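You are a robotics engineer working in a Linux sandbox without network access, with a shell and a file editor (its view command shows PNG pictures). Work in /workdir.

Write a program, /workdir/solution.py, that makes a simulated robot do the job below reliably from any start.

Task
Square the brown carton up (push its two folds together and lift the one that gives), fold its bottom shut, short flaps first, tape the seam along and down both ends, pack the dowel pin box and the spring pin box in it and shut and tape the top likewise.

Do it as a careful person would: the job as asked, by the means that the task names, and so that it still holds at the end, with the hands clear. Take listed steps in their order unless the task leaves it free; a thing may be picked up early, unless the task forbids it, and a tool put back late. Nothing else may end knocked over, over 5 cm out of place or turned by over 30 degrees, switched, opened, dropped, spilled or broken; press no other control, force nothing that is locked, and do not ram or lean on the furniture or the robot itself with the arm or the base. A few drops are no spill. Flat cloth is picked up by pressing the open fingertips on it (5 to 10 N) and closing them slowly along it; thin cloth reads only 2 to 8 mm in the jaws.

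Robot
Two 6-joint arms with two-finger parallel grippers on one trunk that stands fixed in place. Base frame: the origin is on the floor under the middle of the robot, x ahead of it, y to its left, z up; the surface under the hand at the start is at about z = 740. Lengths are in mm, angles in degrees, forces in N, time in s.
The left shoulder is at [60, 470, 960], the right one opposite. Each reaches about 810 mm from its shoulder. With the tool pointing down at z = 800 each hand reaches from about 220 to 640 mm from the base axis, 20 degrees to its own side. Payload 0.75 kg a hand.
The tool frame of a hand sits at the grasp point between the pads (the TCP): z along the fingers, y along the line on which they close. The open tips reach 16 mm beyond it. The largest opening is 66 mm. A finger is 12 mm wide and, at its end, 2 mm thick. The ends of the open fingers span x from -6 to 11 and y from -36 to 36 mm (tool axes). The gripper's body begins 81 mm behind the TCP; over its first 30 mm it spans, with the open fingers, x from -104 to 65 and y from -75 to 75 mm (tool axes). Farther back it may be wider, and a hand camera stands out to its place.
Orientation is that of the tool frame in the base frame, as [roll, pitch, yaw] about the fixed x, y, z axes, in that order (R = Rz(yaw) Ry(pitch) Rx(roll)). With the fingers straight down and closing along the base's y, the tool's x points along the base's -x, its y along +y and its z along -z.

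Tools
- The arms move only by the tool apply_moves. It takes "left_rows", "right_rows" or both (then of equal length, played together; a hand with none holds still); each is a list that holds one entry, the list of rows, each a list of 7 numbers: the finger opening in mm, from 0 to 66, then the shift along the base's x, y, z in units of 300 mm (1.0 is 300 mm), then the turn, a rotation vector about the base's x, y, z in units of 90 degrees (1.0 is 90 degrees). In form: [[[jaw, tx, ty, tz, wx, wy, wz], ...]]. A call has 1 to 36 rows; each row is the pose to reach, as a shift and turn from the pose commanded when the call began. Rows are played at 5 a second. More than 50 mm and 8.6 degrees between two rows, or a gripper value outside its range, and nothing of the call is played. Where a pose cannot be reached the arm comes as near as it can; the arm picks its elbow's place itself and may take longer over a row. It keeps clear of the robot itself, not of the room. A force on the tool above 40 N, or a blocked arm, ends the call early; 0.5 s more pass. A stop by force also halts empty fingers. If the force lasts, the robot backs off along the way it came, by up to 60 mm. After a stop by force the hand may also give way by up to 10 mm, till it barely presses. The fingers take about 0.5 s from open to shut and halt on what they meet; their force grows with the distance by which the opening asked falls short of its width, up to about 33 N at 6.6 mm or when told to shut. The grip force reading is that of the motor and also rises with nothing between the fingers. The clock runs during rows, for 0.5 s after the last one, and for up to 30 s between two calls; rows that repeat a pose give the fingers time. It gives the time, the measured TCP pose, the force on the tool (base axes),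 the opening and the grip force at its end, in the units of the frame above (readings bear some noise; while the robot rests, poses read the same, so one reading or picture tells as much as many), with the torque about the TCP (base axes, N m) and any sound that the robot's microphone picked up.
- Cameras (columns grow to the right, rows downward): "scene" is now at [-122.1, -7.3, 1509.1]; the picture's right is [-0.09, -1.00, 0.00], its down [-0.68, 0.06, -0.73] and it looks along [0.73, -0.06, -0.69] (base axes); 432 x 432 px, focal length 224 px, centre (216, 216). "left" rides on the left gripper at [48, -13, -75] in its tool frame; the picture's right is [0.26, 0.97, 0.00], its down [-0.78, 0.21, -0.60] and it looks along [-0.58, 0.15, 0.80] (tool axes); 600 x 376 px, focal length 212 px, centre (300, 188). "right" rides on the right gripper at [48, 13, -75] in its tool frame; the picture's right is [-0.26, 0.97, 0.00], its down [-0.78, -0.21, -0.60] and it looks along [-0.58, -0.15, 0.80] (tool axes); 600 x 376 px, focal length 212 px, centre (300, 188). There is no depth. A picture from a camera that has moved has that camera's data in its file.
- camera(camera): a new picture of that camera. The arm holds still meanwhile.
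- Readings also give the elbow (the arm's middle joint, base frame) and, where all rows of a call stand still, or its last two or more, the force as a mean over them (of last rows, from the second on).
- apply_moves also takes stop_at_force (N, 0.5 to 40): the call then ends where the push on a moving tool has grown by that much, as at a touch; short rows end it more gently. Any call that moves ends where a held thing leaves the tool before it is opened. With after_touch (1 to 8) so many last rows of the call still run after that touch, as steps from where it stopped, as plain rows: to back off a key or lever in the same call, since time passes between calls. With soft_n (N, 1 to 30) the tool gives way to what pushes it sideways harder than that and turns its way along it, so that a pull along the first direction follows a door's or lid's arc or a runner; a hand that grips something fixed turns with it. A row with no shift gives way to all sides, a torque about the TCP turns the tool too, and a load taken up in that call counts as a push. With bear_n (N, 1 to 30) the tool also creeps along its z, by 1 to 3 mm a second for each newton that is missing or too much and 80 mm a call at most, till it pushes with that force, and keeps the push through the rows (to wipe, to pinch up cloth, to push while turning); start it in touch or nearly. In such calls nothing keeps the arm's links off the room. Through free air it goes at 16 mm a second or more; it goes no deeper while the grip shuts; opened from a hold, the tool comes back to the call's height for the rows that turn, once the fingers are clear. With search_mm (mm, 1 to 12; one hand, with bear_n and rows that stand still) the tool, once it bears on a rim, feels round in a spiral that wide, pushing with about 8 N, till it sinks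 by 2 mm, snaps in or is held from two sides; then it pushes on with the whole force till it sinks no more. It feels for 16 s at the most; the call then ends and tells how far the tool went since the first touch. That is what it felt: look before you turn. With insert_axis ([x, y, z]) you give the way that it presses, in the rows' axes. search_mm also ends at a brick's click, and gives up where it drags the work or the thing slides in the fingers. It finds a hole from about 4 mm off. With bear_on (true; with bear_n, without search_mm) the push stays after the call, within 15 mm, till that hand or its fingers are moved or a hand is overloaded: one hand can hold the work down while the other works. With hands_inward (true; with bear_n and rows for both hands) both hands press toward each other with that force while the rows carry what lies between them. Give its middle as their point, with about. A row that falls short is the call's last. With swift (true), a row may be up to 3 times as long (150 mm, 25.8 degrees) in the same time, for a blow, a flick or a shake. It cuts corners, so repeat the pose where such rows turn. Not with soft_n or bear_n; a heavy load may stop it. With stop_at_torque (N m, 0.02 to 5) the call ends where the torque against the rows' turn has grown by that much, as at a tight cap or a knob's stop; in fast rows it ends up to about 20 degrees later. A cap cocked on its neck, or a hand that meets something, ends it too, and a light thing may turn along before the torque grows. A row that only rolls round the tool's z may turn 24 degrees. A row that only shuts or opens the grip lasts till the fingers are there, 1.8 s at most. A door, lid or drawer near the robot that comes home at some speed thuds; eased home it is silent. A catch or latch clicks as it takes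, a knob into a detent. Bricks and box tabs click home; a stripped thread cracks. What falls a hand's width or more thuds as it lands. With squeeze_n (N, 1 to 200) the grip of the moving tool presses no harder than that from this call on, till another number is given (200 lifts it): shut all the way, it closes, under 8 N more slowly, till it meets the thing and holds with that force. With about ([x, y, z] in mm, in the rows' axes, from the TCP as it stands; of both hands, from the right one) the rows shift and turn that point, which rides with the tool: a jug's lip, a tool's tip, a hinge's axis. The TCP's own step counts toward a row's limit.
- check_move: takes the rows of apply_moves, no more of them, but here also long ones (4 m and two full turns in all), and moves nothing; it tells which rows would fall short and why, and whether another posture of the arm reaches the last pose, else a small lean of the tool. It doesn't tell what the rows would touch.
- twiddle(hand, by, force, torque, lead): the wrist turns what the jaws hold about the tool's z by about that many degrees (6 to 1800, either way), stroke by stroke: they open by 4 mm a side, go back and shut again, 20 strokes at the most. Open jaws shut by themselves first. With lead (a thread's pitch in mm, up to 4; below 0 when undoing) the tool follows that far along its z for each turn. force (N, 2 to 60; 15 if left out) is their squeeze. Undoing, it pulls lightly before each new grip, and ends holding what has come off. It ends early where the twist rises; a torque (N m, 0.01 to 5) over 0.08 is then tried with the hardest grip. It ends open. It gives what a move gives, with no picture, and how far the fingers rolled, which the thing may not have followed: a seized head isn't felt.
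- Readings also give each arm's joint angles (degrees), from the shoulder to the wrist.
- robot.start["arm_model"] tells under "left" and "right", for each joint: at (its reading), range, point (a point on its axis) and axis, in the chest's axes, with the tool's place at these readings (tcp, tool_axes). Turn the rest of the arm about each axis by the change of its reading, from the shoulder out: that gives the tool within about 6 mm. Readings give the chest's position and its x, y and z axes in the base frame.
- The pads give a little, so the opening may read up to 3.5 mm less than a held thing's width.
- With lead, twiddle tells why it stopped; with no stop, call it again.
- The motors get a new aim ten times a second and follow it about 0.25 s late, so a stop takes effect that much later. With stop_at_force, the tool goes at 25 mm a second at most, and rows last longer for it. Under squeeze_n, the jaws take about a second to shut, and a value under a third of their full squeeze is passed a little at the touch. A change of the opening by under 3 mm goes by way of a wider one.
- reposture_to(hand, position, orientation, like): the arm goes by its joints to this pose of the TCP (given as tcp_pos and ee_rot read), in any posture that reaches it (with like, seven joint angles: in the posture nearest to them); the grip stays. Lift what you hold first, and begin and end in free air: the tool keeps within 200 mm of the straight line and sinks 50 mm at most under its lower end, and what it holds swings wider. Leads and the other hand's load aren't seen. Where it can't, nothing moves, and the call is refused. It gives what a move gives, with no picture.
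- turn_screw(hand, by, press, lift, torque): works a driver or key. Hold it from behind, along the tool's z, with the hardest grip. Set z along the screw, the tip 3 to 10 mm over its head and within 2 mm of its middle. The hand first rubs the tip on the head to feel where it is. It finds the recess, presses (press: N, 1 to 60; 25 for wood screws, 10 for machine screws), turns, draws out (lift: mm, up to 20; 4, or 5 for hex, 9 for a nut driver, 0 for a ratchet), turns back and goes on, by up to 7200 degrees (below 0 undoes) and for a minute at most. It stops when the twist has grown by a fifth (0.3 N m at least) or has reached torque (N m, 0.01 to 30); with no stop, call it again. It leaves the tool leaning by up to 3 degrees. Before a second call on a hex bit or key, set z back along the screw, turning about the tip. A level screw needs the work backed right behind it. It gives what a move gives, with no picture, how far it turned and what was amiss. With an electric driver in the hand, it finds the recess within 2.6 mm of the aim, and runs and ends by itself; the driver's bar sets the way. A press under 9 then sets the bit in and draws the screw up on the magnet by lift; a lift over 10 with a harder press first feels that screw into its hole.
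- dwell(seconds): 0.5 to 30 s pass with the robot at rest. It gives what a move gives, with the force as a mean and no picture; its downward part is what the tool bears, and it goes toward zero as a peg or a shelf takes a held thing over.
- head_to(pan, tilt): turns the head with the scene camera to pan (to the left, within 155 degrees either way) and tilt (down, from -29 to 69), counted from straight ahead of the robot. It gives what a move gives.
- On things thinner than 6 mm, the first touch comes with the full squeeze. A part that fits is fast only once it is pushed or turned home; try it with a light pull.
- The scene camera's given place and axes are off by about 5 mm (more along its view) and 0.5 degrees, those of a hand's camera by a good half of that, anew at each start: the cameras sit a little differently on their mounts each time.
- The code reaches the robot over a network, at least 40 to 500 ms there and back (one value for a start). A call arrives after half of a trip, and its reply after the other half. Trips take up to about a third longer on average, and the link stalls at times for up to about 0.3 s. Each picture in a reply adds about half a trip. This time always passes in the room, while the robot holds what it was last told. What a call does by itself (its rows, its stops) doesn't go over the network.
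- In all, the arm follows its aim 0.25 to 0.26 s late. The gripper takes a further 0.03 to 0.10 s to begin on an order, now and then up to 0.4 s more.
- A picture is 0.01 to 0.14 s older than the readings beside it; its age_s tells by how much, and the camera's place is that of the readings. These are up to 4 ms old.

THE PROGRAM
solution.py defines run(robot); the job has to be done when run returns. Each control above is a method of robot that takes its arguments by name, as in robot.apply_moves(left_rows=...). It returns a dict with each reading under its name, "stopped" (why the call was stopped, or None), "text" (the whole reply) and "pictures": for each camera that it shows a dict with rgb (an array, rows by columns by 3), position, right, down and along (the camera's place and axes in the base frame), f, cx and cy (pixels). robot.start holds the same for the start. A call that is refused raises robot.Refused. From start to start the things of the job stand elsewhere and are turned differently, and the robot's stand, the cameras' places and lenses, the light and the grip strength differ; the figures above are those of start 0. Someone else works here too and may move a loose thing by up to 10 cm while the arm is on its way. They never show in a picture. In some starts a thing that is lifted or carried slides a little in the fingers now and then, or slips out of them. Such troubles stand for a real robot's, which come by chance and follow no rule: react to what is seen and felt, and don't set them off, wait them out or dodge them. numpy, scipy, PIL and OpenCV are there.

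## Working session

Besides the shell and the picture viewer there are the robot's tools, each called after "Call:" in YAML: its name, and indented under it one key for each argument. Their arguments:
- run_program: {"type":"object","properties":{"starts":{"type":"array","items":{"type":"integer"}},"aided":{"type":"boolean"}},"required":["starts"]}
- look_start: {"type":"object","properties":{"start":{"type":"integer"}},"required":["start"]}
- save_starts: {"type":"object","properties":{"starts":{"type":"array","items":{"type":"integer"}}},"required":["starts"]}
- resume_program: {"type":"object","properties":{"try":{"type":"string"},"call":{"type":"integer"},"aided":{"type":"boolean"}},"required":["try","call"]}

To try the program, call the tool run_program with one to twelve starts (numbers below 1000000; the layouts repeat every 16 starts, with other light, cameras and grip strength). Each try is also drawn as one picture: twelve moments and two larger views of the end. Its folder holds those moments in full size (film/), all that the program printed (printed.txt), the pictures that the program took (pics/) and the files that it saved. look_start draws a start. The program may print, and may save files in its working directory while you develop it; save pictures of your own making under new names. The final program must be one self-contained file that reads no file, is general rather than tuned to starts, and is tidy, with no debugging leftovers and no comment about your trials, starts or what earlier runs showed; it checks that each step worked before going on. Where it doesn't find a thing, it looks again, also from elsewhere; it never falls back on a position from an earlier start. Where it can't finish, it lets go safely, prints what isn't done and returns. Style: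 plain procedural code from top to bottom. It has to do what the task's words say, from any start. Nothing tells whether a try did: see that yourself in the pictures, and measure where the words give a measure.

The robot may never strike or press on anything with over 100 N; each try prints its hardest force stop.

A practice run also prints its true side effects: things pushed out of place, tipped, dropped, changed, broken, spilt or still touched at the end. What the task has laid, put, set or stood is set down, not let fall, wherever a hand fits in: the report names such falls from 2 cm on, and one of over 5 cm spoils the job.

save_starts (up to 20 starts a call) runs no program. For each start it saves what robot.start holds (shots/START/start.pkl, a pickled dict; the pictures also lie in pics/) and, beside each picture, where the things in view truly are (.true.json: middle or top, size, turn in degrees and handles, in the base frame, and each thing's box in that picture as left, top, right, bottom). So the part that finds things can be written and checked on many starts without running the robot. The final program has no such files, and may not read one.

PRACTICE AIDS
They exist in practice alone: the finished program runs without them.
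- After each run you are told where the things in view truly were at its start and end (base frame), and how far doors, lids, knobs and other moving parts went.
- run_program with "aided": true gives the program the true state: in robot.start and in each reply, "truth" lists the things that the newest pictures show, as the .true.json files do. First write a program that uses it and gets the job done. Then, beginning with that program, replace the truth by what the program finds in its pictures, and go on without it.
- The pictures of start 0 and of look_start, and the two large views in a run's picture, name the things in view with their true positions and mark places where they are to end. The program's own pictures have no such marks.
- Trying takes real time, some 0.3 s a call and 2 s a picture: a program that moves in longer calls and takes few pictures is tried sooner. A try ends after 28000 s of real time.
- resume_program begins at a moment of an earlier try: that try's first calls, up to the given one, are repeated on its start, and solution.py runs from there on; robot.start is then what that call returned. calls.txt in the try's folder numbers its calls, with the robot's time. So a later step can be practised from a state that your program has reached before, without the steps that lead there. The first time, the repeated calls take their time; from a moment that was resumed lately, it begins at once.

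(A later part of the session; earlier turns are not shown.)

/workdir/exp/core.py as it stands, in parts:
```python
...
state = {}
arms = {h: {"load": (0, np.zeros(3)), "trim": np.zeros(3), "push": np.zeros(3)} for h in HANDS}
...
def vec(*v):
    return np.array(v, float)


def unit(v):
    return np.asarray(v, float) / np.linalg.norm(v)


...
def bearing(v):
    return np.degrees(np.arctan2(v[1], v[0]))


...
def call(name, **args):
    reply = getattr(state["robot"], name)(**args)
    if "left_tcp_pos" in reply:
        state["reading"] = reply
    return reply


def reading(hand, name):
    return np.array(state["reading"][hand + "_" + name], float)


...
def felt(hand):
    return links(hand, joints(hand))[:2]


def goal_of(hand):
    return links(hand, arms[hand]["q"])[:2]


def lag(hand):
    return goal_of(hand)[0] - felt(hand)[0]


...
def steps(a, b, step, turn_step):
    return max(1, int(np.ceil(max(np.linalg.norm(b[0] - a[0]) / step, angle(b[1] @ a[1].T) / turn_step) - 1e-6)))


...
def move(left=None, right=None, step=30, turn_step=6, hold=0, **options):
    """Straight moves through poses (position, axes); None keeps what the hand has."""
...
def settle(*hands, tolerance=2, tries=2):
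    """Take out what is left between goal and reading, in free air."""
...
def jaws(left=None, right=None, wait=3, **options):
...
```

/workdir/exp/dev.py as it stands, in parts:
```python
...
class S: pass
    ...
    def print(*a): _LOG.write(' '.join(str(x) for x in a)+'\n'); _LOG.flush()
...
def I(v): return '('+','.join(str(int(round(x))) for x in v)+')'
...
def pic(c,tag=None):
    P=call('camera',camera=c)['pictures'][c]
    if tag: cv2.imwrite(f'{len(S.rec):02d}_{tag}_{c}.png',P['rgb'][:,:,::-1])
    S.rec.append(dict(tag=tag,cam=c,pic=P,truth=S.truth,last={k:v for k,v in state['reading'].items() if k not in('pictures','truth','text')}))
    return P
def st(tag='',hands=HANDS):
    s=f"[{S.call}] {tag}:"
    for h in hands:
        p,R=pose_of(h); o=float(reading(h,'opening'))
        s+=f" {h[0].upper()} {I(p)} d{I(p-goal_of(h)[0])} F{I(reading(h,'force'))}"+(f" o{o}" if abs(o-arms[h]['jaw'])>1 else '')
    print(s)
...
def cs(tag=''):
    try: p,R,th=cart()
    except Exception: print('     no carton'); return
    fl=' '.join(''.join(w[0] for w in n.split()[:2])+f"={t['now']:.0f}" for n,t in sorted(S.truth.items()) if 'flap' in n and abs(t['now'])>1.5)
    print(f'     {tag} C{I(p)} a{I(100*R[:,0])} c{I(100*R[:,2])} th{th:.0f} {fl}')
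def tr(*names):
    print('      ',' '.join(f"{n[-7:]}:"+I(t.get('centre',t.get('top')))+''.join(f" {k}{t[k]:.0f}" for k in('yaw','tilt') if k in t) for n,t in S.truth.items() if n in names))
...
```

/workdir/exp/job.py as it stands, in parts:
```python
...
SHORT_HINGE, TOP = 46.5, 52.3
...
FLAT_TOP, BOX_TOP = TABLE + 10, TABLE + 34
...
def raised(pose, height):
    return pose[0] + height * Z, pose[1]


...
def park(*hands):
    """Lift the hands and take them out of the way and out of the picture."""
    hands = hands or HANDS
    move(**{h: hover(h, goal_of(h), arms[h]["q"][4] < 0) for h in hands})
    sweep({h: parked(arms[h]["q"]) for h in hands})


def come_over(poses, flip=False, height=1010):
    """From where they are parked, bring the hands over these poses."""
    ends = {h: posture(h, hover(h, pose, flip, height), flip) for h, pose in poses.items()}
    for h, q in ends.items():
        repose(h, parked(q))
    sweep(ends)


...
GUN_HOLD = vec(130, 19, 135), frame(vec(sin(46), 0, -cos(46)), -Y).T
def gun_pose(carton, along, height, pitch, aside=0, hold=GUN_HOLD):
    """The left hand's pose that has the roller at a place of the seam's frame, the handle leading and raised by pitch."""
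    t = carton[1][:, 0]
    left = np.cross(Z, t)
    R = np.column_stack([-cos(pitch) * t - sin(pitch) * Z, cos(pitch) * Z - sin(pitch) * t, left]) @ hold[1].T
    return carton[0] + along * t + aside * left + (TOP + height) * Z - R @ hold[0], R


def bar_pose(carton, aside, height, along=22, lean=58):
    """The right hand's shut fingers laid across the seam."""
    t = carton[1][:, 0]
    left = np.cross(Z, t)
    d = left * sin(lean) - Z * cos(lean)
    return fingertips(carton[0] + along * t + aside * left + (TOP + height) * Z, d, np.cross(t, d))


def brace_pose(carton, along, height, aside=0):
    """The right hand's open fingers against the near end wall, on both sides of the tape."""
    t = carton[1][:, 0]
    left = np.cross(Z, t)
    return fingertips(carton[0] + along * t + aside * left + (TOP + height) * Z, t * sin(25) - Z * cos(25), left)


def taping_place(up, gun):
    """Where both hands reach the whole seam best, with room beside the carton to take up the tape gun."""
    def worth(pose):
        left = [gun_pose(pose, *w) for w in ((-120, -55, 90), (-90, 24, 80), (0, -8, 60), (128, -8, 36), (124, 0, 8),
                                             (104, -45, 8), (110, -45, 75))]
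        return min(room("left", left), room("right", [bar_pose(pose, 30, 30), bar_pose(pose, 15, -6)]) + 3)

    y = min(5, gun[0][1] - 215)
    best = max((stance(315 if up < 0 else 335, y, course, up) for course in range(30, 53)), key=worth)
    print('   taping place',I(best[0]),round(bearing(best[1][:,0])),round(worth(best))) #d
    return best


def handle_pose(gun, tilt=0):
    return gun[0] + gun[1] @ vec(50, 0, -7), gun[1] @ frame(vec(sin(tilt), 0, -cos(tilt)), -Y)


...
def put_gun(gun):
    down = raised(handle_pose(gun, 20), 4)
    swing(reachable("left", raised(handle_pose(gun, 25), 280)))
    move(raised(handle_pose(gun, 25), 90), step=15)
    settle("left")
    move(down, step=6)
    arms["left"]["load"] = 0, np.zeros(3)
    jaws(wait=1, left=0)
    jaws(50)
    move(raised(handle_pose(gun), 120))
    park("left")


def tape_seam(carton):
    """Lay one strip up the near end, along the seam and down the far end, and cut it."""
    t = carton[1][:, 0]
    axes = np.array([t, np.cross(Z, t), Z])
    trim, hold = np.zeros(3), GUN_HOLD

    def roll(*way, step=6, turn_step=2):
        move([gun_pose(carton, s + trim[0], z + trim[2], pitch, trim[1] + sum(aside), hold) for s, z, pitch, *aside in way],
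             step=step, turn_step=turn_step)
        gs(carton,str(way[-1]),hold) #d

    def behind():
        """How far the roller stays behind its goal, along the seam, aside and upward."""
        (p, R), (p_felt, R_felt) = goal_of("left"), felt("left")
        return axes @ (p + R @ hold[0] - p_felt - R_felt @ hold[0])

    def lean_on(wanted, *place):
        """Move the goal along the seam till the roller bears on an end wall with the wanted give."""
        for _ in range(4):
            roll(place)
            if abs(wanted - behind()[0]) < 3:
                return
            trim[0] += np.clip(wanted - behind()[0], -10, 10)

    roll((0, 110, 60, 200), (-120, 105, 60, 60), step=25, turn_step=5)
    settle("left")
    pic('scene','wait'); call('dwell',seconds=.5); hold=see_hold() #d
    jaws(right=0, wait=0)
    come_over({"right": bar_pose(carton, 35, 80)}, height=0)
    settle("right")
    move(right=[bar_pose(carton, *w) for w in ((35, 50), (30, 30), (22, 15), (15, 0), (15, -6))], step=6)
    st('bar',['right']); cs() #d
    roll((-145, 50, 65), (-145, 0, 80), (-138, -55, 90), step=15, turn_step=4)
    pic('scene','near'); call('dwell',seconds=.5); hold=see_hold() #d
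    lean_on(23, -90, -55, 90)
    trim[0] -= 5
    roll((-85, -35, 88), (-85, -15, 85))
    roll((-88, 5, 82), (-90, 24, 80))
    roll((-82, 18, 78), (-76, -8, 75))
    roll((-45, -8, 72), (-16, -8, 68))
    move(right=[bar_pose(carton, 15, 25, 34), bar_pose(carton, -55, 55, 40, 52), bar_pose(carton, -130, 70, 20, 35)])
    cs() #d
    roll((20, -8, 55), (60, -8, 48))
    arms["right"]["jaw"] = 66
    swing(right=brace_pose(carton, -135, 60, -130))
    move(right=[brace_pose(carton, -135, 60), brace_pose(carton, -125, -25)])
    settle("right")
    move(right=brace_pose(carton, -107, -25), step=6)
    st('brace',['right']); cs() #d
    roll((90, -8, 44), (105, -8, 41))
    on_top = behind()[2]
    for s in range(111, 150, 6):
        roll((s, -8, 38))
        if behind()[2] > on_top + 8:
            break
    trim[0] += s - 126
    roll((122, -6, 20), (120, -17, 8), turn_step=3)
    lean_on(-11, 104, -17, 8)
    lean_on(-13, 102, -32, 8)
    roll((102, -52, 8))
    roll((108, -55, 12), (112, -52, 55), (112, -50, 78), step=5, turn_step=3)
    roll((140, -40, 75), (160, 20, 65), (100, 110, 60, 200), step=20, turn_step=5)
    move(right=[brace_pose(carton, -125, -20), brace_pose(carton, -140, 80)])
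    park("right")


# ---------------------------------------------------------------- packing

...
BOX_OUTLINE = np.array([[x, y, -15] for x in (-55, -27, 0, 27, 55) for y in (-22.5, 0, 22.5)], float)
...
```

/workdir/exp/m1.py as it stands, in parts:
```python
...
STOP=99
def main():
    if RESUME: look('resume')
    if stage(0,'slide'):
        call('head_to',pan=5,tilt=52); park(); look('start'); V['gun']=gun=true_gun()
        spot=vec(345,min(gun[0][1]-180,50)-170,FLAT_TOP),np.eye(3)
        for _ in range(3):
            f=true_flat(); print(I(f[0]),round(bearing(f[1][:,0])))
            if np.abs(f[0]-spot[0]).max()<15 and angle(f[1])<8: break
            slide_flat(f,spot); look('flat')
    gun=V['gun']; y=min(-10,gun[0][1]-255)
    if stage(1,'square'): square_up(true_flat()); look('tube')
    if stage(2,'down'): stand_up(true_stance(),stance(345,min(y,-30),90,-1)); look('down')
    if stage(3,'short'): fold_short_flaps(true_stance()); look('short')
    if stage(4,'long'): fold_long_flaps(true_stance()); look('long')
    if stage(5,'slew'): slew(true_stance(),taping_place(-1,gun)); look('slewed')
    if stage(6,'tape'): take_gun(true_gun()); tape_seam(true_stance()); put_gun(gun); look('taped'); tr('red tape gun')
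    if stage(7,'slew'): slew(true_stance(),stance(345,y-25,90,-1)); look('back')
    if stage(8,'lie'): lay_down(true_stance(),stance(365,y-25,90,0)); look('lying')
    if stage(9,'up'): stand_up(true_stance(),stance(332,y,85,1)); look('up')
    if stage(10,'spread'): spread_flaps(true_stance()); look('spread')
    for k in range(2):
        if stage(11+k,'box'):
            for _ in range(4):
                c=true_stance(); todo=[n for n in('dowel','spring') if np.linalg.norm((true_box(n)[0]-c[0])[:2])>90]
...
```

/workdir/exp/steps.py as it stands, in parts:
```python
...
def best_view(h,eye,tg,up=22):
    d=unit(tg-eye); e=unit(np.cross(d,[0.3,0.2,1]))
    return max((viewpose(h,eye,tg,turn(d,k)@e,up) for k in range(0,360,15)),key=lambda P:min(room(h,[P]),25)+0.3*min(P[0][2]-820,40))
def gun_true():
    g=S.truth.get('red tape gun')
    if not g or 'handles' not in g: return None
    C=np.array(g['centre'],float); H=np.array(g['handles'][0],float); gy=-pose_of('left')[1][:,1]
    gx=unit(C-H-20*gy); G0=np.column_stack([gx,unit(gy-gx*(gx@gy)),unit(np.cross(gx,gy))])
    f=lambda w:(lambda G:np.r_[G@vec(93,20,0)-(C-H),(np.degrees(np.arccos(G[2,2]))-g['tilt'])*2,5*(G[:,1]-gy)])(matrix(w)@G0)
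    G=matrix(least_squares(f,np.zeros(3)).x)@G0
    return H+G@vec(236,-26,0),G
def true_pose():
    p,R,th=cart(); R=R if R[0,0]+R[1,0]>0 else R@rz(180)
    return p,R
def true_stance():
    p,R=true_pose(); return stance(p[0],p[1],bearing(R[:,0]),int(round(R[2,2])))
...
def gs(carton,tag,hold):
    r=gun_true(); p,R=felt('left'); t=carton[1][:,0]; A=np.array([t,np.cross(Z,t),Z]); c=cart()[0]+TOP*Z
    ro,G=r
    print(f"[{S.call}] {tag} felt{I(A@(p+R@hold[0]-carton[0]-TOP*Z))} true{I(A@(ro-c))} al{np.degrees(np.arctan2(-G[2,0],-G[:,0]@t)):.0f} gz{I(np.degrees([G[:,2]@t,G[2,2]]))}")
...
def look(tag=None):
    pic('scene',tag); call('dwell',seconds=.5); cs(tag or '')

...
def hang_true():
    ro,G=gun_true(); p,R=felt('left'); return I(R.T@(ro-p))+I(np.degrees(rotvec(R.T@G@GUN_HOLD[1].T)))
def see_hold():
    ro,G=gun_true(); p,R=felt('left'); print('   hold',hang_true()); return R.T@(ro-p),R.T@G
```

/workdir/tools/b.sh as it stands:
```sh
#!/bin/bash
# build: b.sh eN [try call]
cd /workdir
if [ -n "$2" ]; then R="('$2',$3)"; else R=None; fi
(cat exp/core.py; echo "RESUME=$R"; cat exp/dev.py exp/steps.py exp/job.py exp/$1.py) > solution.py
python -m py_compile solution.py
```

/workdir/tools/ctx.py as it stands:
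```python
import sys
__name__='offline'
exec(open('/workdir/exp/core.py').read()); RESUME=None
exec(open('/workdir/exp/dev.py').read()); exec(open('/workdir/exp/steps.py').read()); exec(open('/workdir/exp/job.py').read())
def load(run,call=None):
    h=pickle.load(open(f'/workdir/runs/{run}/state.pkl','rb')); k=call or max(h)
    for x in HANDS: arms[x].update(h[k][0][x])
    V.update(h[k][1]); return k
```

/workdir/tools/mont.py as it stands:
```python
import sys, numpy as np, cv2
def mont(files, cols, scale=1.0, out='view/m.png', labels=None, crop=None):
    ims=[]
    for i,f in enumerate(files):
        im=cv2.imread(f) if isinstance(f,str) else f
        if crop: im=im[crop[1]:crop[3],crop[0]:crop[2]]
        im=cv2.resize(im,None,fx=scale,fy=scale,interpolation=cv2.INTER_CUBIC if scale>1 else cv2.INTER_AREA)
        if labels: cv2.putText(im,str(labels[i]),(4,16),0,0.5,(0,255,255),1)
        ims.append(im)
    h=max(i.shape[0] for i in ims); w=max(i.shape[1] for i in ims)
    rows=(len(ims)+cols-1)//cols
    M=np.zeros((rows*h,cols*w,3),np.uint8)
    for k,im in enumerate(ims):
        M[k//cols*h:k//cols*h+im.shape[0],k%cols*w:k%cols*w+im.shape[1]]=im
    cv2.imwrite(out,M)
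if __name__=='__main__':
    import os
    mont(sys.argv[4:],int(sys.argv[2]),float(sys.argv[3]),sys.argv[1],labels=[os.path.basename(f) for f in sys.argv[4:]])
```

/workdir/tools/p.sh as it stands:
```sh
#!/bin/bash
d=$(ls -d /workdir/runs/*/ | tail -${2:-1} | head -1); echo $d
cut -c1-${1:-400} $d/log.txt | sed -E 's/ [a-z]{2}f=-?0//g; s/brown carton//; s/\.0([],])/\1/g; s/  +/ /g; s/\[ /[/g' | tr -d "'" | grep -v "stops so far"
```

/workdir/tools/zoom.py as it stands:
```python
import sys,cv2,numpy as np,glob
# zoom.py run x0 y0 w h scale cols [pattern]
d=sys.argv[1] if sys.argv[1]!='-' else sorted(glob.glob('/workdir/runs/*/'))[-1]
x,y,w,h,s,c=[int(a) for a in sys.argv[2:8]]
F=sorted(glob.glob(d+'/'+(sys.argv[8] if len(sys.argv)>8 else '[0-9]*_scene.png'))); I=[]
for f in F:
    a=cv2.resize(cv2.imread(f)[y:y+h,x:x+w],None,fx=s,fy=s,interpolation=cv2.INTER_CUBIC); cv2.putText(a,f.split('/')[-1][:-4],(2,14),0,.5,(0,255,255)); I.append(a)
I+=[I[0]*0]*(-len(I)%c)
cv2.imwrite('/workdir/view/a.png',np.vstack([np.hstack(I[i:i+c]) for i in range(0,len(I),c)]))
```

```bash
cd /workdir; ls runs/076_start0/*.png | wc -l; python tools/zoom.py - 150 170 140 120 4 2 '*_taped_scene.png'; cat > tools/g.py <<'EOF'
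# g.py RUN from to : taping details
exec(open('/workdir/tools/ctx.py').read())
import glob
d=sorted(glob.glob(f'/workdir/runs/{sys.argv[1]}*'))[-1]; D=pickle.load(open(d+'/reads.pkl','rb')); Hs=pickle.load(open(d+'/state.pkl','rb'))
t=None
for k in range(int(sys.argv[2]),int(sys.argv[3])+1):
    r=D.get(k)
    if not r or 'left_tcp_pos' not in r: continue
    state['reading']=r; S.truth=r['truth']; arms['left'].update(Hs[k][0]['left']); arms['right'].update(Hs[k][0]['right'])
    c,C=true_pose(); a=C[:,0]
    if t is None: t=unit(a*[1,1,0]); A=np.array([t,np.cross(Z,t),Z]); c0=c
    ro,G=gun_true(); p,R=felt('left')
    print(k,'F',I(A@reading('left','force')),'lag',I(A@lag('left')),'ro',I(A@(ro-c0)-TOP*Z),'C',I(A@(c-c0)),f"{bearing(A@a):.0f}/{np.degrees(a[2]):.0f}/{np.degrees(C[2,1]):.0f}",'hang',hang_true(),'o',r['left_opening'],'RF',I(A@reading('right','force')),I(A@lag('right')),r.get('heard',''))
EOF
python tools/g.py 076 173 184; python tools/g.py 076 446 469
```

```text
21
173 F (-4,6,-1) lag (1,3,-8) ro (47,0,13) C (0,0,0) -0/0/-0 hang (138,13,132)(2,-2,-2) o 21.9 RF (-11,-4,-2) (0,-1,0) 
174 F (-6,10,-1) lag (2,2,-7) ro (95,1,12) C (0,0,0) 0/-0/0 hang (137,14,132)(2,-2,-1) o 21.9 RF (-9,-4,0) (-1,-1,0) rip, rip
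175 F (-8,12,-3) lag (1,2,-5) ro (101,0,11) C (1,0,1) 0/-0/0 hang (137,13,131)(2,-2,-1) o 21.9 RF (-8,-3,0) (-1,-1,0) 
176 F (-7,11,-6) lag (-2,1,0) ro (117,3,-2) C (0,-1,0) 1/0/-0 hang (137,19,131)(0,-2,-1) o 21.9 RF (-6,-3,0) (-1,-1,0) 
177 F (-10,11,-2) lag (-4,-1,1) ro (116,6,-17) C (0,-1,0) 2/0/-0 hang (137,22,131)(1,-2,2) o 21.8 RF (-5,-1,1) (-2,-1,-1) 
178 F (15,-11,-10) lag (-13,-1,1) ro (112,12,-22) C (-4,1,0) 8/0/-0 hang (143,27,123)(1,2,4) o 21.9 RF (-7,-2,2) (-1,-1,0) rip
179 F (8,-1,0) lag (-9,-3,0) ro (112,31,-44) C (-4,2,0) 8/-0/0 hang (151,37,109)(1,7,8) o 22.3 RF (-7,-2,1) (-1,-1,0) rip
180 F (13,-11,-10) lag (-9,-2,1) ro (112,43,-47) C (-4,2,0) 8/0/-0 hang (156,40,98)(2,11,10) o 22.3 RF (-7,-2,1) (-1,-1,0) 
181 F (13,-12,-11) lag (-9,-2,2) ro (112,55,-48) C (-4,4,0) 8/0/-0 hang (162,43,87)(2,15,10) o 22.3 RF (-6,-2,1) (-1,-1,0) 
182 F (13,-10,-10) lag (-8,-2,1) ro (112,66,-47) C (-4,5,0) 8/0/-0 hang (166,45,77)(3,19,12) o 22.2 RF (-6,-3,2) (-1,-1,0) 
183 F (7,1,1) lag (-13,-2,1) ro (111,69,-66) C (-4,5,0) 8/-0/0 hang (169,46,72)(4,20,12) o 22.2 RF (-7,-2,1) (-1,-1,0) 
184 F (5,-1,-10) lag (-63,0,18) ro (124,70,-42) C (-4,8,0) 8/0/-0 hang (168,48,73)(1,20,9) o 22.2 RF (-4,-1,2) (-1,-1,1) snap
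446 F (12,14,-6) lag (0,3,0) ro (-139,0,-55) C (0,0,0) -0/0/-0 hang (138,19,135)(1,-2,1) o 21.8 RF (-9,3,10) (-1,-8,-10) 
448 F (10,12,-6) lag (0,3,1) ro (-137,0,-55) C (0,0,0) -0/0/-0 hang (138,22,135)(1,-2,2) o 21.8 RF (-9,3,10) (-1,-8,-10) 
449 F (-14,-16,-4) lag (9,-3,2) ro (-117,1,-56) C (0,0,0) -0/0/-0 hang (141,14,134)(1,-2,-2) o 21.9 RF (-7,4,10) (-1,-8,-10) 
450 F (-15,-16,-5) lag (10,-2,2) ro (-116,0,-56) C (0,0,0) 0/0/-0 hang (142,10,134)(2,-1,-1) o 21.8 RF (-6,2,9) (-1,-8,-10) rip
451 F (-14,-16,-4) lag (12,-3,1) ro (-116,-3,-56) C (0,0,0) 0/0/-0 hang (139,9,137)(4,-2,0) o 21.8 RF (-5,2,11) (-1,-8,-10) 
452 F (-5,-1,-12) lag (12,-3,2) ro (-115,-4,-13) C (0,0,0) 0/0/-0 hang (136,9,137)(3,-3,-1) o 21.8 RF (-5,3,12) (-1,-8,-10) snap, rip, rip
453 F (-2,-1,-12) lag (1,1,1) ro (-96,-7,27) C (1,0,0) 0/-0/0 hang (137,13,137)(1,-3,-1) o 22.1 RF (-5,3,10) (-1,-8,-10) 
454 F (-5,-13,4) lag (1,0,-13) ro (-82,-13,12) C (1,0,0) 0/0/-0 hang (134,16,136)(0,-3,-1) o 22.1 RF (-4,2,10) (-1,-7,-10) rip
455 F (-14,-17,3) lag (25,-4,-13) ro (-48,-12,15) C (1,0,0) 0/-0/-0 hang (129,20,139)(1,-4,0) o 22.2 RF (1,4,10) (-2,-7,-9) rip, rip
456 F (0,-2,0) lag (1,-4,-18) ro (-10,-17,16) C (1,0,0) 0/0/-0 hang (128,25,139)(-1,-4,0) o 22.1 RF (16,-2,-2) (2,-1,4) 
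457 F (-6,11,0) lag (3,3,-9) ro (56,-16,11) C (1,0,0) 0/0/-0 hang (132,22,136)(1,-3,0) o 22.2 RF (15,-2,-2) (3,1,3) rip, rip
458 F (-4,8,2) lag (2,3,-9) ro (57,-17,11) C (1,0,0) 0/0/-0 hang (131,22,136)(1,-3,0) o 22.2 RF (11,0,0) (-1,1,0) 
459 F (-4,8,1) lag (2,3,-9) ro (57,-17,11) C (1,0,0) 0/0/-0 hang (132,22,136)(1,-3,0) o 22.2 RF (3,2,5) (-1,0,-1) 
460 F (-4,7,1) lag (2,3,-9) ro (57,-17,11) C (1,0,0) 0/0/-0 hang (132,21,136)(1,-3,-1) o 22.2 RF (-13,-5,2) (0,0,1) 
461 F (-5,12,0) lag (-2,2,-6) ro (109,-14,8) C (1,0,0) 0/0/-0 hang (132,21,135)(1,-3,0) o 22.2 RF (-12,-4,1) (-1,0,1) snap, rip
462 F (-9,12,-3) lag (0,0,2) ro (119,-10,-7) C (1,0,0) 0/0/-0 hang (131,24,135)(0,-3,1) o 22.1 RF (-10,-3,1) (-1,0,0) 
463 F (-8,13,1) lag (-5,0,1) ro (117,-8,-16) C (1,0,0) 0/0/-0 hang (134,24,133)(1,-3,3) o 22.1 RF (-9,-3,1) (-1,0,0) 
464 F (19,-11,-12) lag (-18,-3,-1) ro (117,-9,-20) C (1,0,0) 0/0/0 hang (135,29,130)(0,-1,4) o 22.2 RF (-9,-3,2) (-1,0,0) rip
465 F (-5,11,1) lag (-11,-2,1) ro (117,-5,-23) C (1,0,0) 0/0/-0 hang (136,30,129)(0,-1,4) o 22.2 RF (-9,-3,2) (-1,0,1) 
466 F (-3,12,2) lag (-13,-2,-1) ro (118,-4,-37) C (1,0,0) 0/0/-0 hang (137,32,127)(0,0,5) o 22.2 RF (-8,-3,3) (-1,0,1) 
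467 F (-2,12,4) lag (-13,-2,-2) ro (118,-6,-56) C (1,0,0) 0/0/-0 hang (136,32,127)(0,-1,4) o 22.2 RF (-8,-2,2) (-1,0,1) rip, snap, rip
468 F (7,-13,-5) lag (-58,-1,20) ro (127,4,-55) C (1,0,0) 0/0/-0 hang (139,39,125)(-2,1,3) o 21.8 RF (-6,-1,2) (-2,0,1) rip
469 F (5,-9,-4) lag (-5,0,-6) ro (133,-5,-39) C (1,0,0) 0/-0/0 hang (136,39,128)(-3,0,2) o 21.8 RF (-5,-1,2) (-2,0,1) 
```

View /workdir/view/a.png

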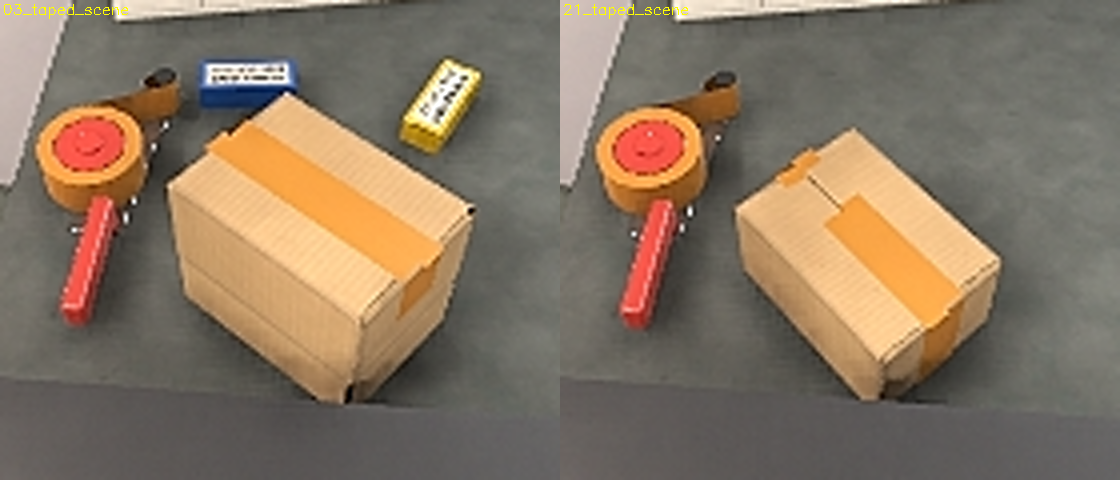

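```bash
cd /workdir
python - <<'EOF'
j=open('exp/job.py').read()
a=j.index('def brace_pose'); b=j.index('def taping_place')
j=j[:a]+j[b:]
a=j.index('def tape_seam'); b=j.index('# ---------------------------------------------------------------- packing')
j=j[:a]+'''def tape_seam(carton):
    """Lay one strip up the near end, along the seam and down the far end, and cut it."""
    t = carton[1][:, 0]
    axes = np.array([t, np.cross(Z, t), Z])
    trim, hold = np.zeros(3), GUN_HOLD

    def roll(*way, step=6, turn_step=2):
        move([gun_pose(carton, s + trim[0], z + trim[2], pitch, trim[1] + sum(aside), hold) for s, z, pitch, *aside in way],
             step=step, turn_step=turn_step)
        gs(carton,str(way[-1])+'b'+I(behind()),hold) #d

    def behind():
        """How far the roller stays behind its goal, along the seam, aside and upward."""
        (p, R), (p_felt, R_felt) = goal_of("left"), felt("left")
        return axes @ (p + R @ hold[0] - p_felt - R_felt @ hold[0])

    def lean_on(axis, wanted, *place):
        """Move the goal till the roller bears on the carton with the wanted give."""
        for _ in range(3):
            roll(place)
            error = wanted - behind()[axis]
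            if abs(error) < 3:
                return
            trim[axis] += np.clip(error, -10, 10)

    roll((0, 110, 60, 200), (-120, 105, 60, 60), step=25, turn_step=5)
    settle("left")
    pic('scene','wait'); call('dwell',seconds=.5); hold=see_hold() #d
    jaws(right=0, wait=0)
    come_over({"right": bar_pose(carton, 35, 80)}, height=0)
    settle("right")
    move(right=[bar_pose(carton, *w) for w in ((35, 50), (30, 30), (22, 15), (15, 0), (15, -6))], step=6)
    st('bar',['right']); cs() #d
    roll((-145, 50, 65), (-145, 0, 80), (-138, -55, 94, -4), step=15, turn_step=4)
    lean_on(0, 23, -88, -55, 94, -4)
    for z in (-45,-35,-25,-15,-5): roll((-88, z, 94, -4)) #d
    roll((-88, 8, 90, -3))
    roll((-92, 24, 85))
    trim[0] = 0
    roll((-86, 16, 80), (-80, -10, 78))
    lean_on(2, -19, -72, -10, 78)
    roll((-55, -10, 78))
    roll((-35, -10, 78))
    move(right=[bar_pose(carton, *w) for w in ((15, 22, 30), (-50, 35, 30), (-50, 30, -75), (-38, 10, -78))], step=20)
    move(right=bar_pose(carton, -38, -12, -78), step=6)
    st('hold',['right']); cs() #d
    for s in (-10,15,40,60): roll((s, -11, 72)) #d
    roll((80, -13, 62))
    roll((100, -14, 50))
    roll((130, -10, 42))
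    trim[2] = 0
    roll((128, -8, 20), (124, -16, 3), turn_step=3)
    lean_on(0, -11, 104, -16, 3)
    for z in (-24,-32,-40,-48): roll((104, z, 3)) #d
    roll((110, -48, 20), step=5, turn_step=3)
    roll((114, -48, 40), step=5, turn_step=3)
    roll((114, -48, 55), step=5, turn_step=3)
    roll((114, -48, 78), step=5, turn_step=3)
    roll((140, -40, 75), (160, 20, 65), (100, 110, 60, 200), step=20, turn_step=5)
    move(right=[bar_pose(carton, -38, 10, -78), bar_pose(carton, -70, 70, -78)], step=15)
    park("right")


'''+j[b:]
open('exp/job.py','w').write(j)
s=open('exp/steps.py').read()
s+='''
def see_ends():
    c=true_stance(); t=c[1][:,0]; top=c[0]+TOP*Z
    for h,k in(('left',1),('right',-1)):
        P=best_view(h,top+k*t*215+Z*(45 if k>0 else 75)+(k<0)*np.cross(t,Z)*60,top+k*t*100-Z*25)
        try:
            come_over({h:P}); move(**{h:P}); pic(h,'end'); park(h)
        except Trouble as e: print(e)
'''
open('exp/steps.py','w').write(s)
m=open('exp/m1.py').read()
m=m.replace("tr('red tape gun')","tr('red tape gun'); see_ends()").replace("STOP=99","STOP=6")
open('exp/m1.py','w').write(m)
EOF
tools/b.sh m1 runs/075_start0 136
```

```text
(no output)
```

Call:
resume_program:
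  try: "runs/075_start0"
  call: 136
  aided: true

```text
start 0: the program ran to its end; ended at 389 s after 86 calls; force stops 0; side effects: none; picture: runs/077_start0/film.png
truly, at the start (base frame, mm): dowel pin box middle [597.0, 88.0, 757.0], turned 96.0 degrees; brown carton inside top [357.0, -32.0, 813.0], turned -101.0 degrees; spring pin box middle [580.0, -133.0, 757.0], turned 153.0 degrees; brown carton back wall middle [374.0, -177.0, 751.0], turned to 178.0 degrees (shut 90.0, open 0.0); brown carton back top flap middle [459.0, -194.0, 751.0], turned to 0.0 degrees (shut 90.0, open 0.0); brown carton back bottom flap middle [289.0, -161.0, 751.0], turned to 0.0 degrees (shut 90.0, open 0.0); red tape gun middle [415.0, 239.0, 769.0], turned 2.0 degrees; brown carton left bottom flap middle [326.0, 5.0, 748.0], turned to 0.0 degrees (shut 90.0, open 0.0); brown carton left wall middle [407.0, -10.0, 748.0], turned to 2.0 degrees (shut 90.0, open 0.0); brown carton front bottom flap middle [316.0, -24.0, 742.0], turned to 0.0 degrees (shut 90.0, open 0.0); brown carton front top flap middle [486.0, -56.0, 742.0], turned to 0.0 degrees (shut 90.0, open 0.0); brown carton left top flap middle [487.0, -26.0, 748.0], turned to 0.0 degrees (shut 90.0, open 0.0)
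truly, at the end (base frame, mm): brown carton middle [269.0, 52.0, 861.0], turned -133.0 degrees; dowel pin box middle [597.0, 88.0, 757.0], turned 96.0 degrees; brown carton inside top [321.0, 3.0, 906.0], turned -133.0 degrees; spring pin box middle [580.0, -133.0, 757.0], turned 153.0 degrees; brown carton left bottom flap middle [363.0, 50.0, 904.0], turned to 96.8 degrees (shut 90.0, open 0.0); brown carton front bottom flap middle [295.0, 28.0, 912.0], turned to 90.4 degrees (shut 90.0, open 0.0); brown carton left wall middle [389.0, 75.0, 861.0], turned to 87.3 degrees (shut 90.0, open 0.0); brown carton back bottom flap middle [344.0, -26.0, 912.0], turned to 90.6 degrees (shut 90.0, open 0.0); brown carton right bottom flap middle [275.0, -49.0, 902.0], turned to 99.6 degrees (shut 90.0, open 0.0); brown carton left top flap middle [388.0, 75.0, 779.0], turned to 0.3 degrees (shut 90.0, open 0.0); red tape gun middle [421.0, 228.0, 769.0], turned 0.0 degrees; brown carton right wall middle [250.0, -74.0, 861.0], turned to 87.3 degrees (shut 90.0, open 0.0); brown carton front top flap middle [269.0, 51.0, 775.0], turned to 1.1 degrees (shut 90.0, open 0.0)
truly, parts that move: brown carton back wall turns from 90 (shut) to 0 (open) degrees: 178 at the start, 92.7 to 178 on the way, 92.7 at the end; brown carton back top flap turns from 90 (shut) to 0 (open) degrees: 0 at the start, 0 to 1.8 on the way, 1.8 at the end; brown carton back bottom flap turns from 90 (shut) to 0 (open) degrees: 0 at the start, 0 to 90.6 on the way, 90.6 at the end; brown carton left bottom flap turns from 90 (shut) to 0 (open) degrees: 0 at the start, 0 to 96.9 on the way, 96.8 at the end; brown carton left wall turns from 90 (shut) to 0 (open) degrees: 2 at the start, 2 to 87.3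 on the way, 87.3 at the end; brown carton front bottom flap turns from 90 (shut) to 0 (open) degrees: 0 at the start, 0 to 90.5 on the way, 90.4 at the end; brown carton front top flap turns from 90 (shut) to 0 (open) degrees: 0 at the start, -0.9 to 3 on the way, 1.1 at the end; brown carton left top flap turns from 90 (shut) to 0 (open) degrees: 0 at the start, 0 to 0.3 on the way, 0.3 at the end
```

```bash
cd /workdir; tools/p.sh 200 | cut -c1-150 | tail -n +6 | tr '\n' '|' | sed -E 's/\|\s+~/ ~>/g; s/\|/\n/g'; d=$(ls -d runs/*/ | tail -1); python tools/zoom.py - 150 170 140 94 4 1 '*_taped_scene.png'; python tools/mont.py view/b.png 3 0.8 $d/*_end_*.png view/a.png
```

```text
 lifted 21.7 33.0 (147,46,124)(-5,1,1)
[151] (-120, 105, 60, 60)b(0,2,-3) felt(-120,58,108) true(-126,62,108) al60 gz(-1,-3)
 hold (134,15,136)(1,-3,0)
[161] bar: R (330,18,929) d(-4,3,13) F(0,2,13)
 C(321,-2,861) a(70,72,0) c(0,0,-100) th87 bb=88 fb=90 lb=97 rb=99
[162] (-138, -55, 94, -4)b(0,-1,1) felt(-138,-3,-56) true(-132,0,-56) al95 gz(2,1)
[163] (-88, -55, 94, -4)b(20,-7,0) felt(-108,3,-55) true(-116,6,-58) al88 gz(3,1)
[164] (-88, -55, 94, -4)b(20,-6,0) felt(-104,2,-55) true(-116,7,-58) al88 gz(0,1)
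[165] (-88, -55, 94, -4)b(21,-6,0) felt(-102,2,-55) true(-115,7,-59) al87 gz(2,1) ~>rip
[166] (-88, -45, 94, -4)b(20,-5,-2) felt(-101,1,-43) true(-115,7,-47) al87 gz(0,1) ~>rip
[167] (-88, -35, 94, -4)b(20,-5,-6) felt(-101,1,-29) true(-115,8,-33) al86 gz(-1,1)
[168] (-88, -25, 94, -4)b(20,-4,0) felt(-101,0,-25) true(-117,6,-30) al87 gz(0,1)
[169] (-88, -15, 94, -4)b(19,-6,2) felt(-101,2,-17) true(-116,6,-22) al87 gz(0,1) ~>rip
[170] (-88, -5, 94, -4)b(19,-6,2) felt(-101,2,-7) true(-114,6,-11) al87 gz(2,1) ~>rip
[171] (-88, 8, 90, -3)b(15,-6,0) felt(-96,3,8) true(-112,8,5) al83 gz(0,1)
[172] (-92, 24, 85)b(-2,-1,2) felt(-83,1,22) true(-84,5,20) al85 gz(2,1)
[173] (-80, -10, 78)b(4,4,-23) felt(-84,-4,13) true(-86,3,12) al77 gz(1,-1)
[174] (-72, -10, 78)b(9,4,-23) felt(-81,-4,13) true(-85,3,12) al75 gz(0,-1)
[175] (-72, -10, 78)b(2,0,-19) felt(-74,0,14) true(-77,5,12) al76 gz(2,-1) ~>rip
[176] (-55, -10, 78)b(6,4,-19) felt(-61,-4,13) true(-62,1,12) al76 gz(0,-1) ~>rip
[177] (-35, -10, 78)b(5,2,-18) felt(-40,-2,13) true(-44,2,12) al76 gz(1,-1)
[179] hold: R (299,-92,927) d(-3,2,17) F(2,-4,22)
 C(321,1,861) a(69,72,0) c(0,0,-100) th87 bb=90 fb=90 ft=2 lb=97 rb=99 ~>rip
[180] (-10, -11, 72)b(8,3,-18) felt(-18,-3,12) true(-19,-4,12) al70 gz(0,-1) ~>rip
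[181] (15, -11, 72)b(9,3,-18) felt(6,-3,11) true(5,-4,12) al69 gz(0,-1) ~>rip
[182] (40, -11, 72)b(9,3,-18) felt(31,-3,11) true(31,-5,11) al70 gz(-1,-1) ~>rip
[183] (60, -11, 72)b(9,3,-18) felt(51,-3,11) true(55,-5,11) al70 gz(0,-1)
[184] (80, -13, 62)b(13,5,-19) felt(67,-5,10) true(63,-5,12) al57 gz(-3,1) ~>rip
[185] (100, -14, 50)b(10,5,-17) felt(90,-5,7) true(83,-3,12) al44 gz(-2,2) ~>rip
[186] (130, -10, 42)b(-1,-2,1) felt(131,2,-6) true(134,3,-10) al43 gz(0,1)
[187] (124, -16, 3)b(0,-1,-1) felt(124,1,-15) true(122,5,-22) al4 gz(2,-1) ~>rip
[188] (104, -16, 3)b(-10,3,0) felt(114,-3,-16) true(115,5,-27) al6 gz(2,-2)
[189] (104, -24, 3)b(-10,4,-2) felt(114,-4,-22) true(115,6,-33) al5 gz(2,-2) ~>rip
[190] (104, -32, 3)b(-10,5,-2) felt(114,-5,-30) true(116,6,-42) al6 gz(3,-2)
[191] (104, -40, 3)b(-10,5,-2) felt(114,-5,-38) true(116,6,-52) al6 gz(3,-2)
[192] (104, -48, 3)b(-10,6,-2) felt(114,-6,-46) true(116,5,-61) al6 gz(3,-3)
[193] (110, -48, 20)b(0,-2,1) felt(110,2,-49) true(117,12,-61) al22 gz(5,0)
[194] (114, -48, 40)b(2,-1,2) felt(112,1,-50) true(121,10,-57) al42 gz(4,2)
[195] (114, -48, 55)b(0,-2,1) felt(114,2,-49) true(127,14,-54) al57 gz(3,4)
[196] (114, -48, 78)b(-6,3,-6) felt(120,-3,-42) true(136,9,-40) al82 gz(1,4) ~>snap
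[197] (100, 110, 60, 200)b(-2,-2,0) felt(102,202,110) true(110,211,109) al63 gz(4,3)
 taped C(319,1,861) a(68,73,0) c(0,0,-100) th87 bb=91 fb=90 lb=97 rb=100
 ape gun:(421,228,769) yaw0 tilt0
```

View /workdir/view/b.png

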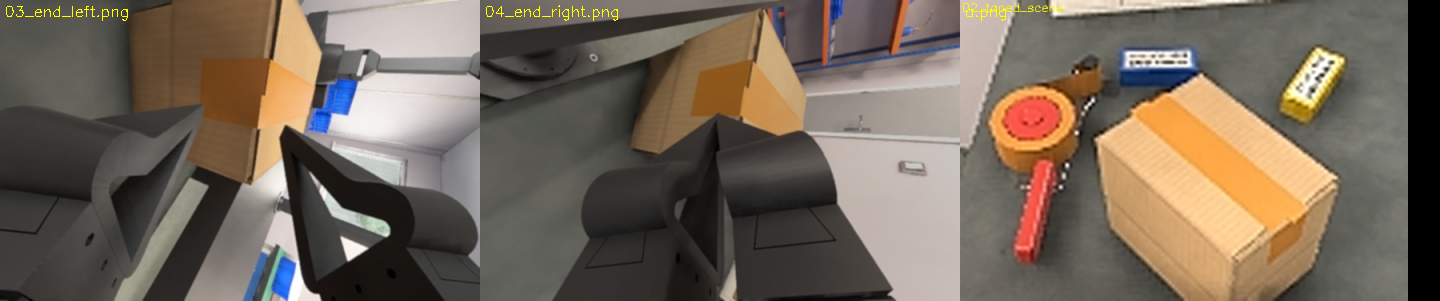

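```bash
cd /workdir
python - <<'EOF'
j=open('exp/job.py').read()
a=j.index('    roll((-145, 50, 65), (-145, 0, 80), (-138, -55, 94'); b=j.index('    roll((140, -40, 75)')
j=j[:a]+'''    roll((-145, 50, 65), (-145, 0, 80), (-138, -52, 94, -7), step=15, turn_step=4)
    lean_on(0, 20, -86, -52, 94, -7)
    roll((-86, -5, 94, -7), step=4)
    roll((-88, 8, 90, -6), (-92, 24, 85, -3), step=4)
    trim[0] = 0
    roll((-86, 16, 80), (-80, -8, 78))
    lean_on(2, -19, -72, -8, 78)
    roll((-35, -8, 78), step=5)
    move(right=[bar_pose(carton, *w) for w in ((15, 22, 30), (-50, 35, 30), (-50, 30, -75), (-38, 10, -78))], step=20)
    move(right=bar_pose(carton, -38, -10, -78), step=6)
    st('hold',['right']); cs() #d
    roll((-10, -9, 72), (60, -9, 72), (80, -11, 62), (100, -12, 50), step=5)
    roll((130, -10, 42), step=5)
    trim[2] = 0
    roll((128, -6, 20), (124, -12, 3), turn_step=3)
    lean_on(0, -11, 104, -12, 3)
    roll((104, -44, 3), step=4)
    roll((110, -44, 20), (114, -46, 40), (114, -46, 78), step=5, turn_step=3)
'''+j[b:]
j=j.replace('''(0, -8, 60), (128, -8, 36), (124, 0, 8),
                                             (104, -45, 8), (110, -45, 75))]''','''(-35, -8, 78), (60, -8, 72), (130, -10, 42),
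                                             (124, -12, 3), (104, -44, 3), (114, -46, 78))]''').replace("((-120, -55, 90), (-90, 24, 80),","((-110, -52, 94), (-90, 10, 90),")
j=j.replace("    down = raised(handle_pose(gun, 20), 4)\n","    gun = gun[0] + vec(-6, 10, 0), gun[1]\n    down = raised(handle_pose(gun, 20), 4)\n")
open('exp/job.py','w').write(j)
m=open('exp/m1.py').read()
m=m.replace("; see_ends()","").replace("STOP=6","STOP=99")
m=m.replace("spot=vec(345,min(gun[0][1]-180,50)-170,FLAT_TOP),np.eye(3)","""y=min(gun[0][1]-180,50)-170
        x=min([345]+[(b[0]+BOX_OUTLINE@b[1].T)[:,0].min()-130 for b in map(true_box,('dowel','spring')) if abs(b[0][1]-y)<220]); spot=vec(max(x,300),y,FLAT_TOP),np.eye(3)""")
open('exp/m1.py','w').write(m)
s=open('exp/steps.py').read()
s=s.replace("call('dwell',seconds=.5); cs(tag or '')","call('dwell',seconds=.5); cs('@'+(tag or ''))")
open('exp/steps.py','w').write(s)
EOF
cat > tools/s.sh <<'EOF'
#!/bin/bash
# summaries of the last N runs
for d in $(ls -d /workdir/runs/*/ | tail -${1:-1}); do echo "## $(basename $d)"; grep -E '^== |@[a-z]|STOP|EXC|snap|thud|reach|taping place|^!' $d/log.txt | grep -v 'left the tool' | sed -E 's/ c\(-?[0-9],-?[0-9],-?100\)//; s/ th(8[7-9]|9[0-3])//; s/ (lb|rb|fb|bb|lt|rt|ft|bt)=(8[7-9]|9[0-9]|10[0-9])//g; s/ +/ /g; s/== ([0-9]+) [a-z]+ /|\1/; s/ @[a-z]+//; s/rip(, )?//g' | cut -c1-${2:-200} | tr '\n' ' ' | sed -E 's/ +/ /g'; echo; done
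EOF
chmod +x tools/s.sh; tools/b.sh m1
```

```text
(no output)
```

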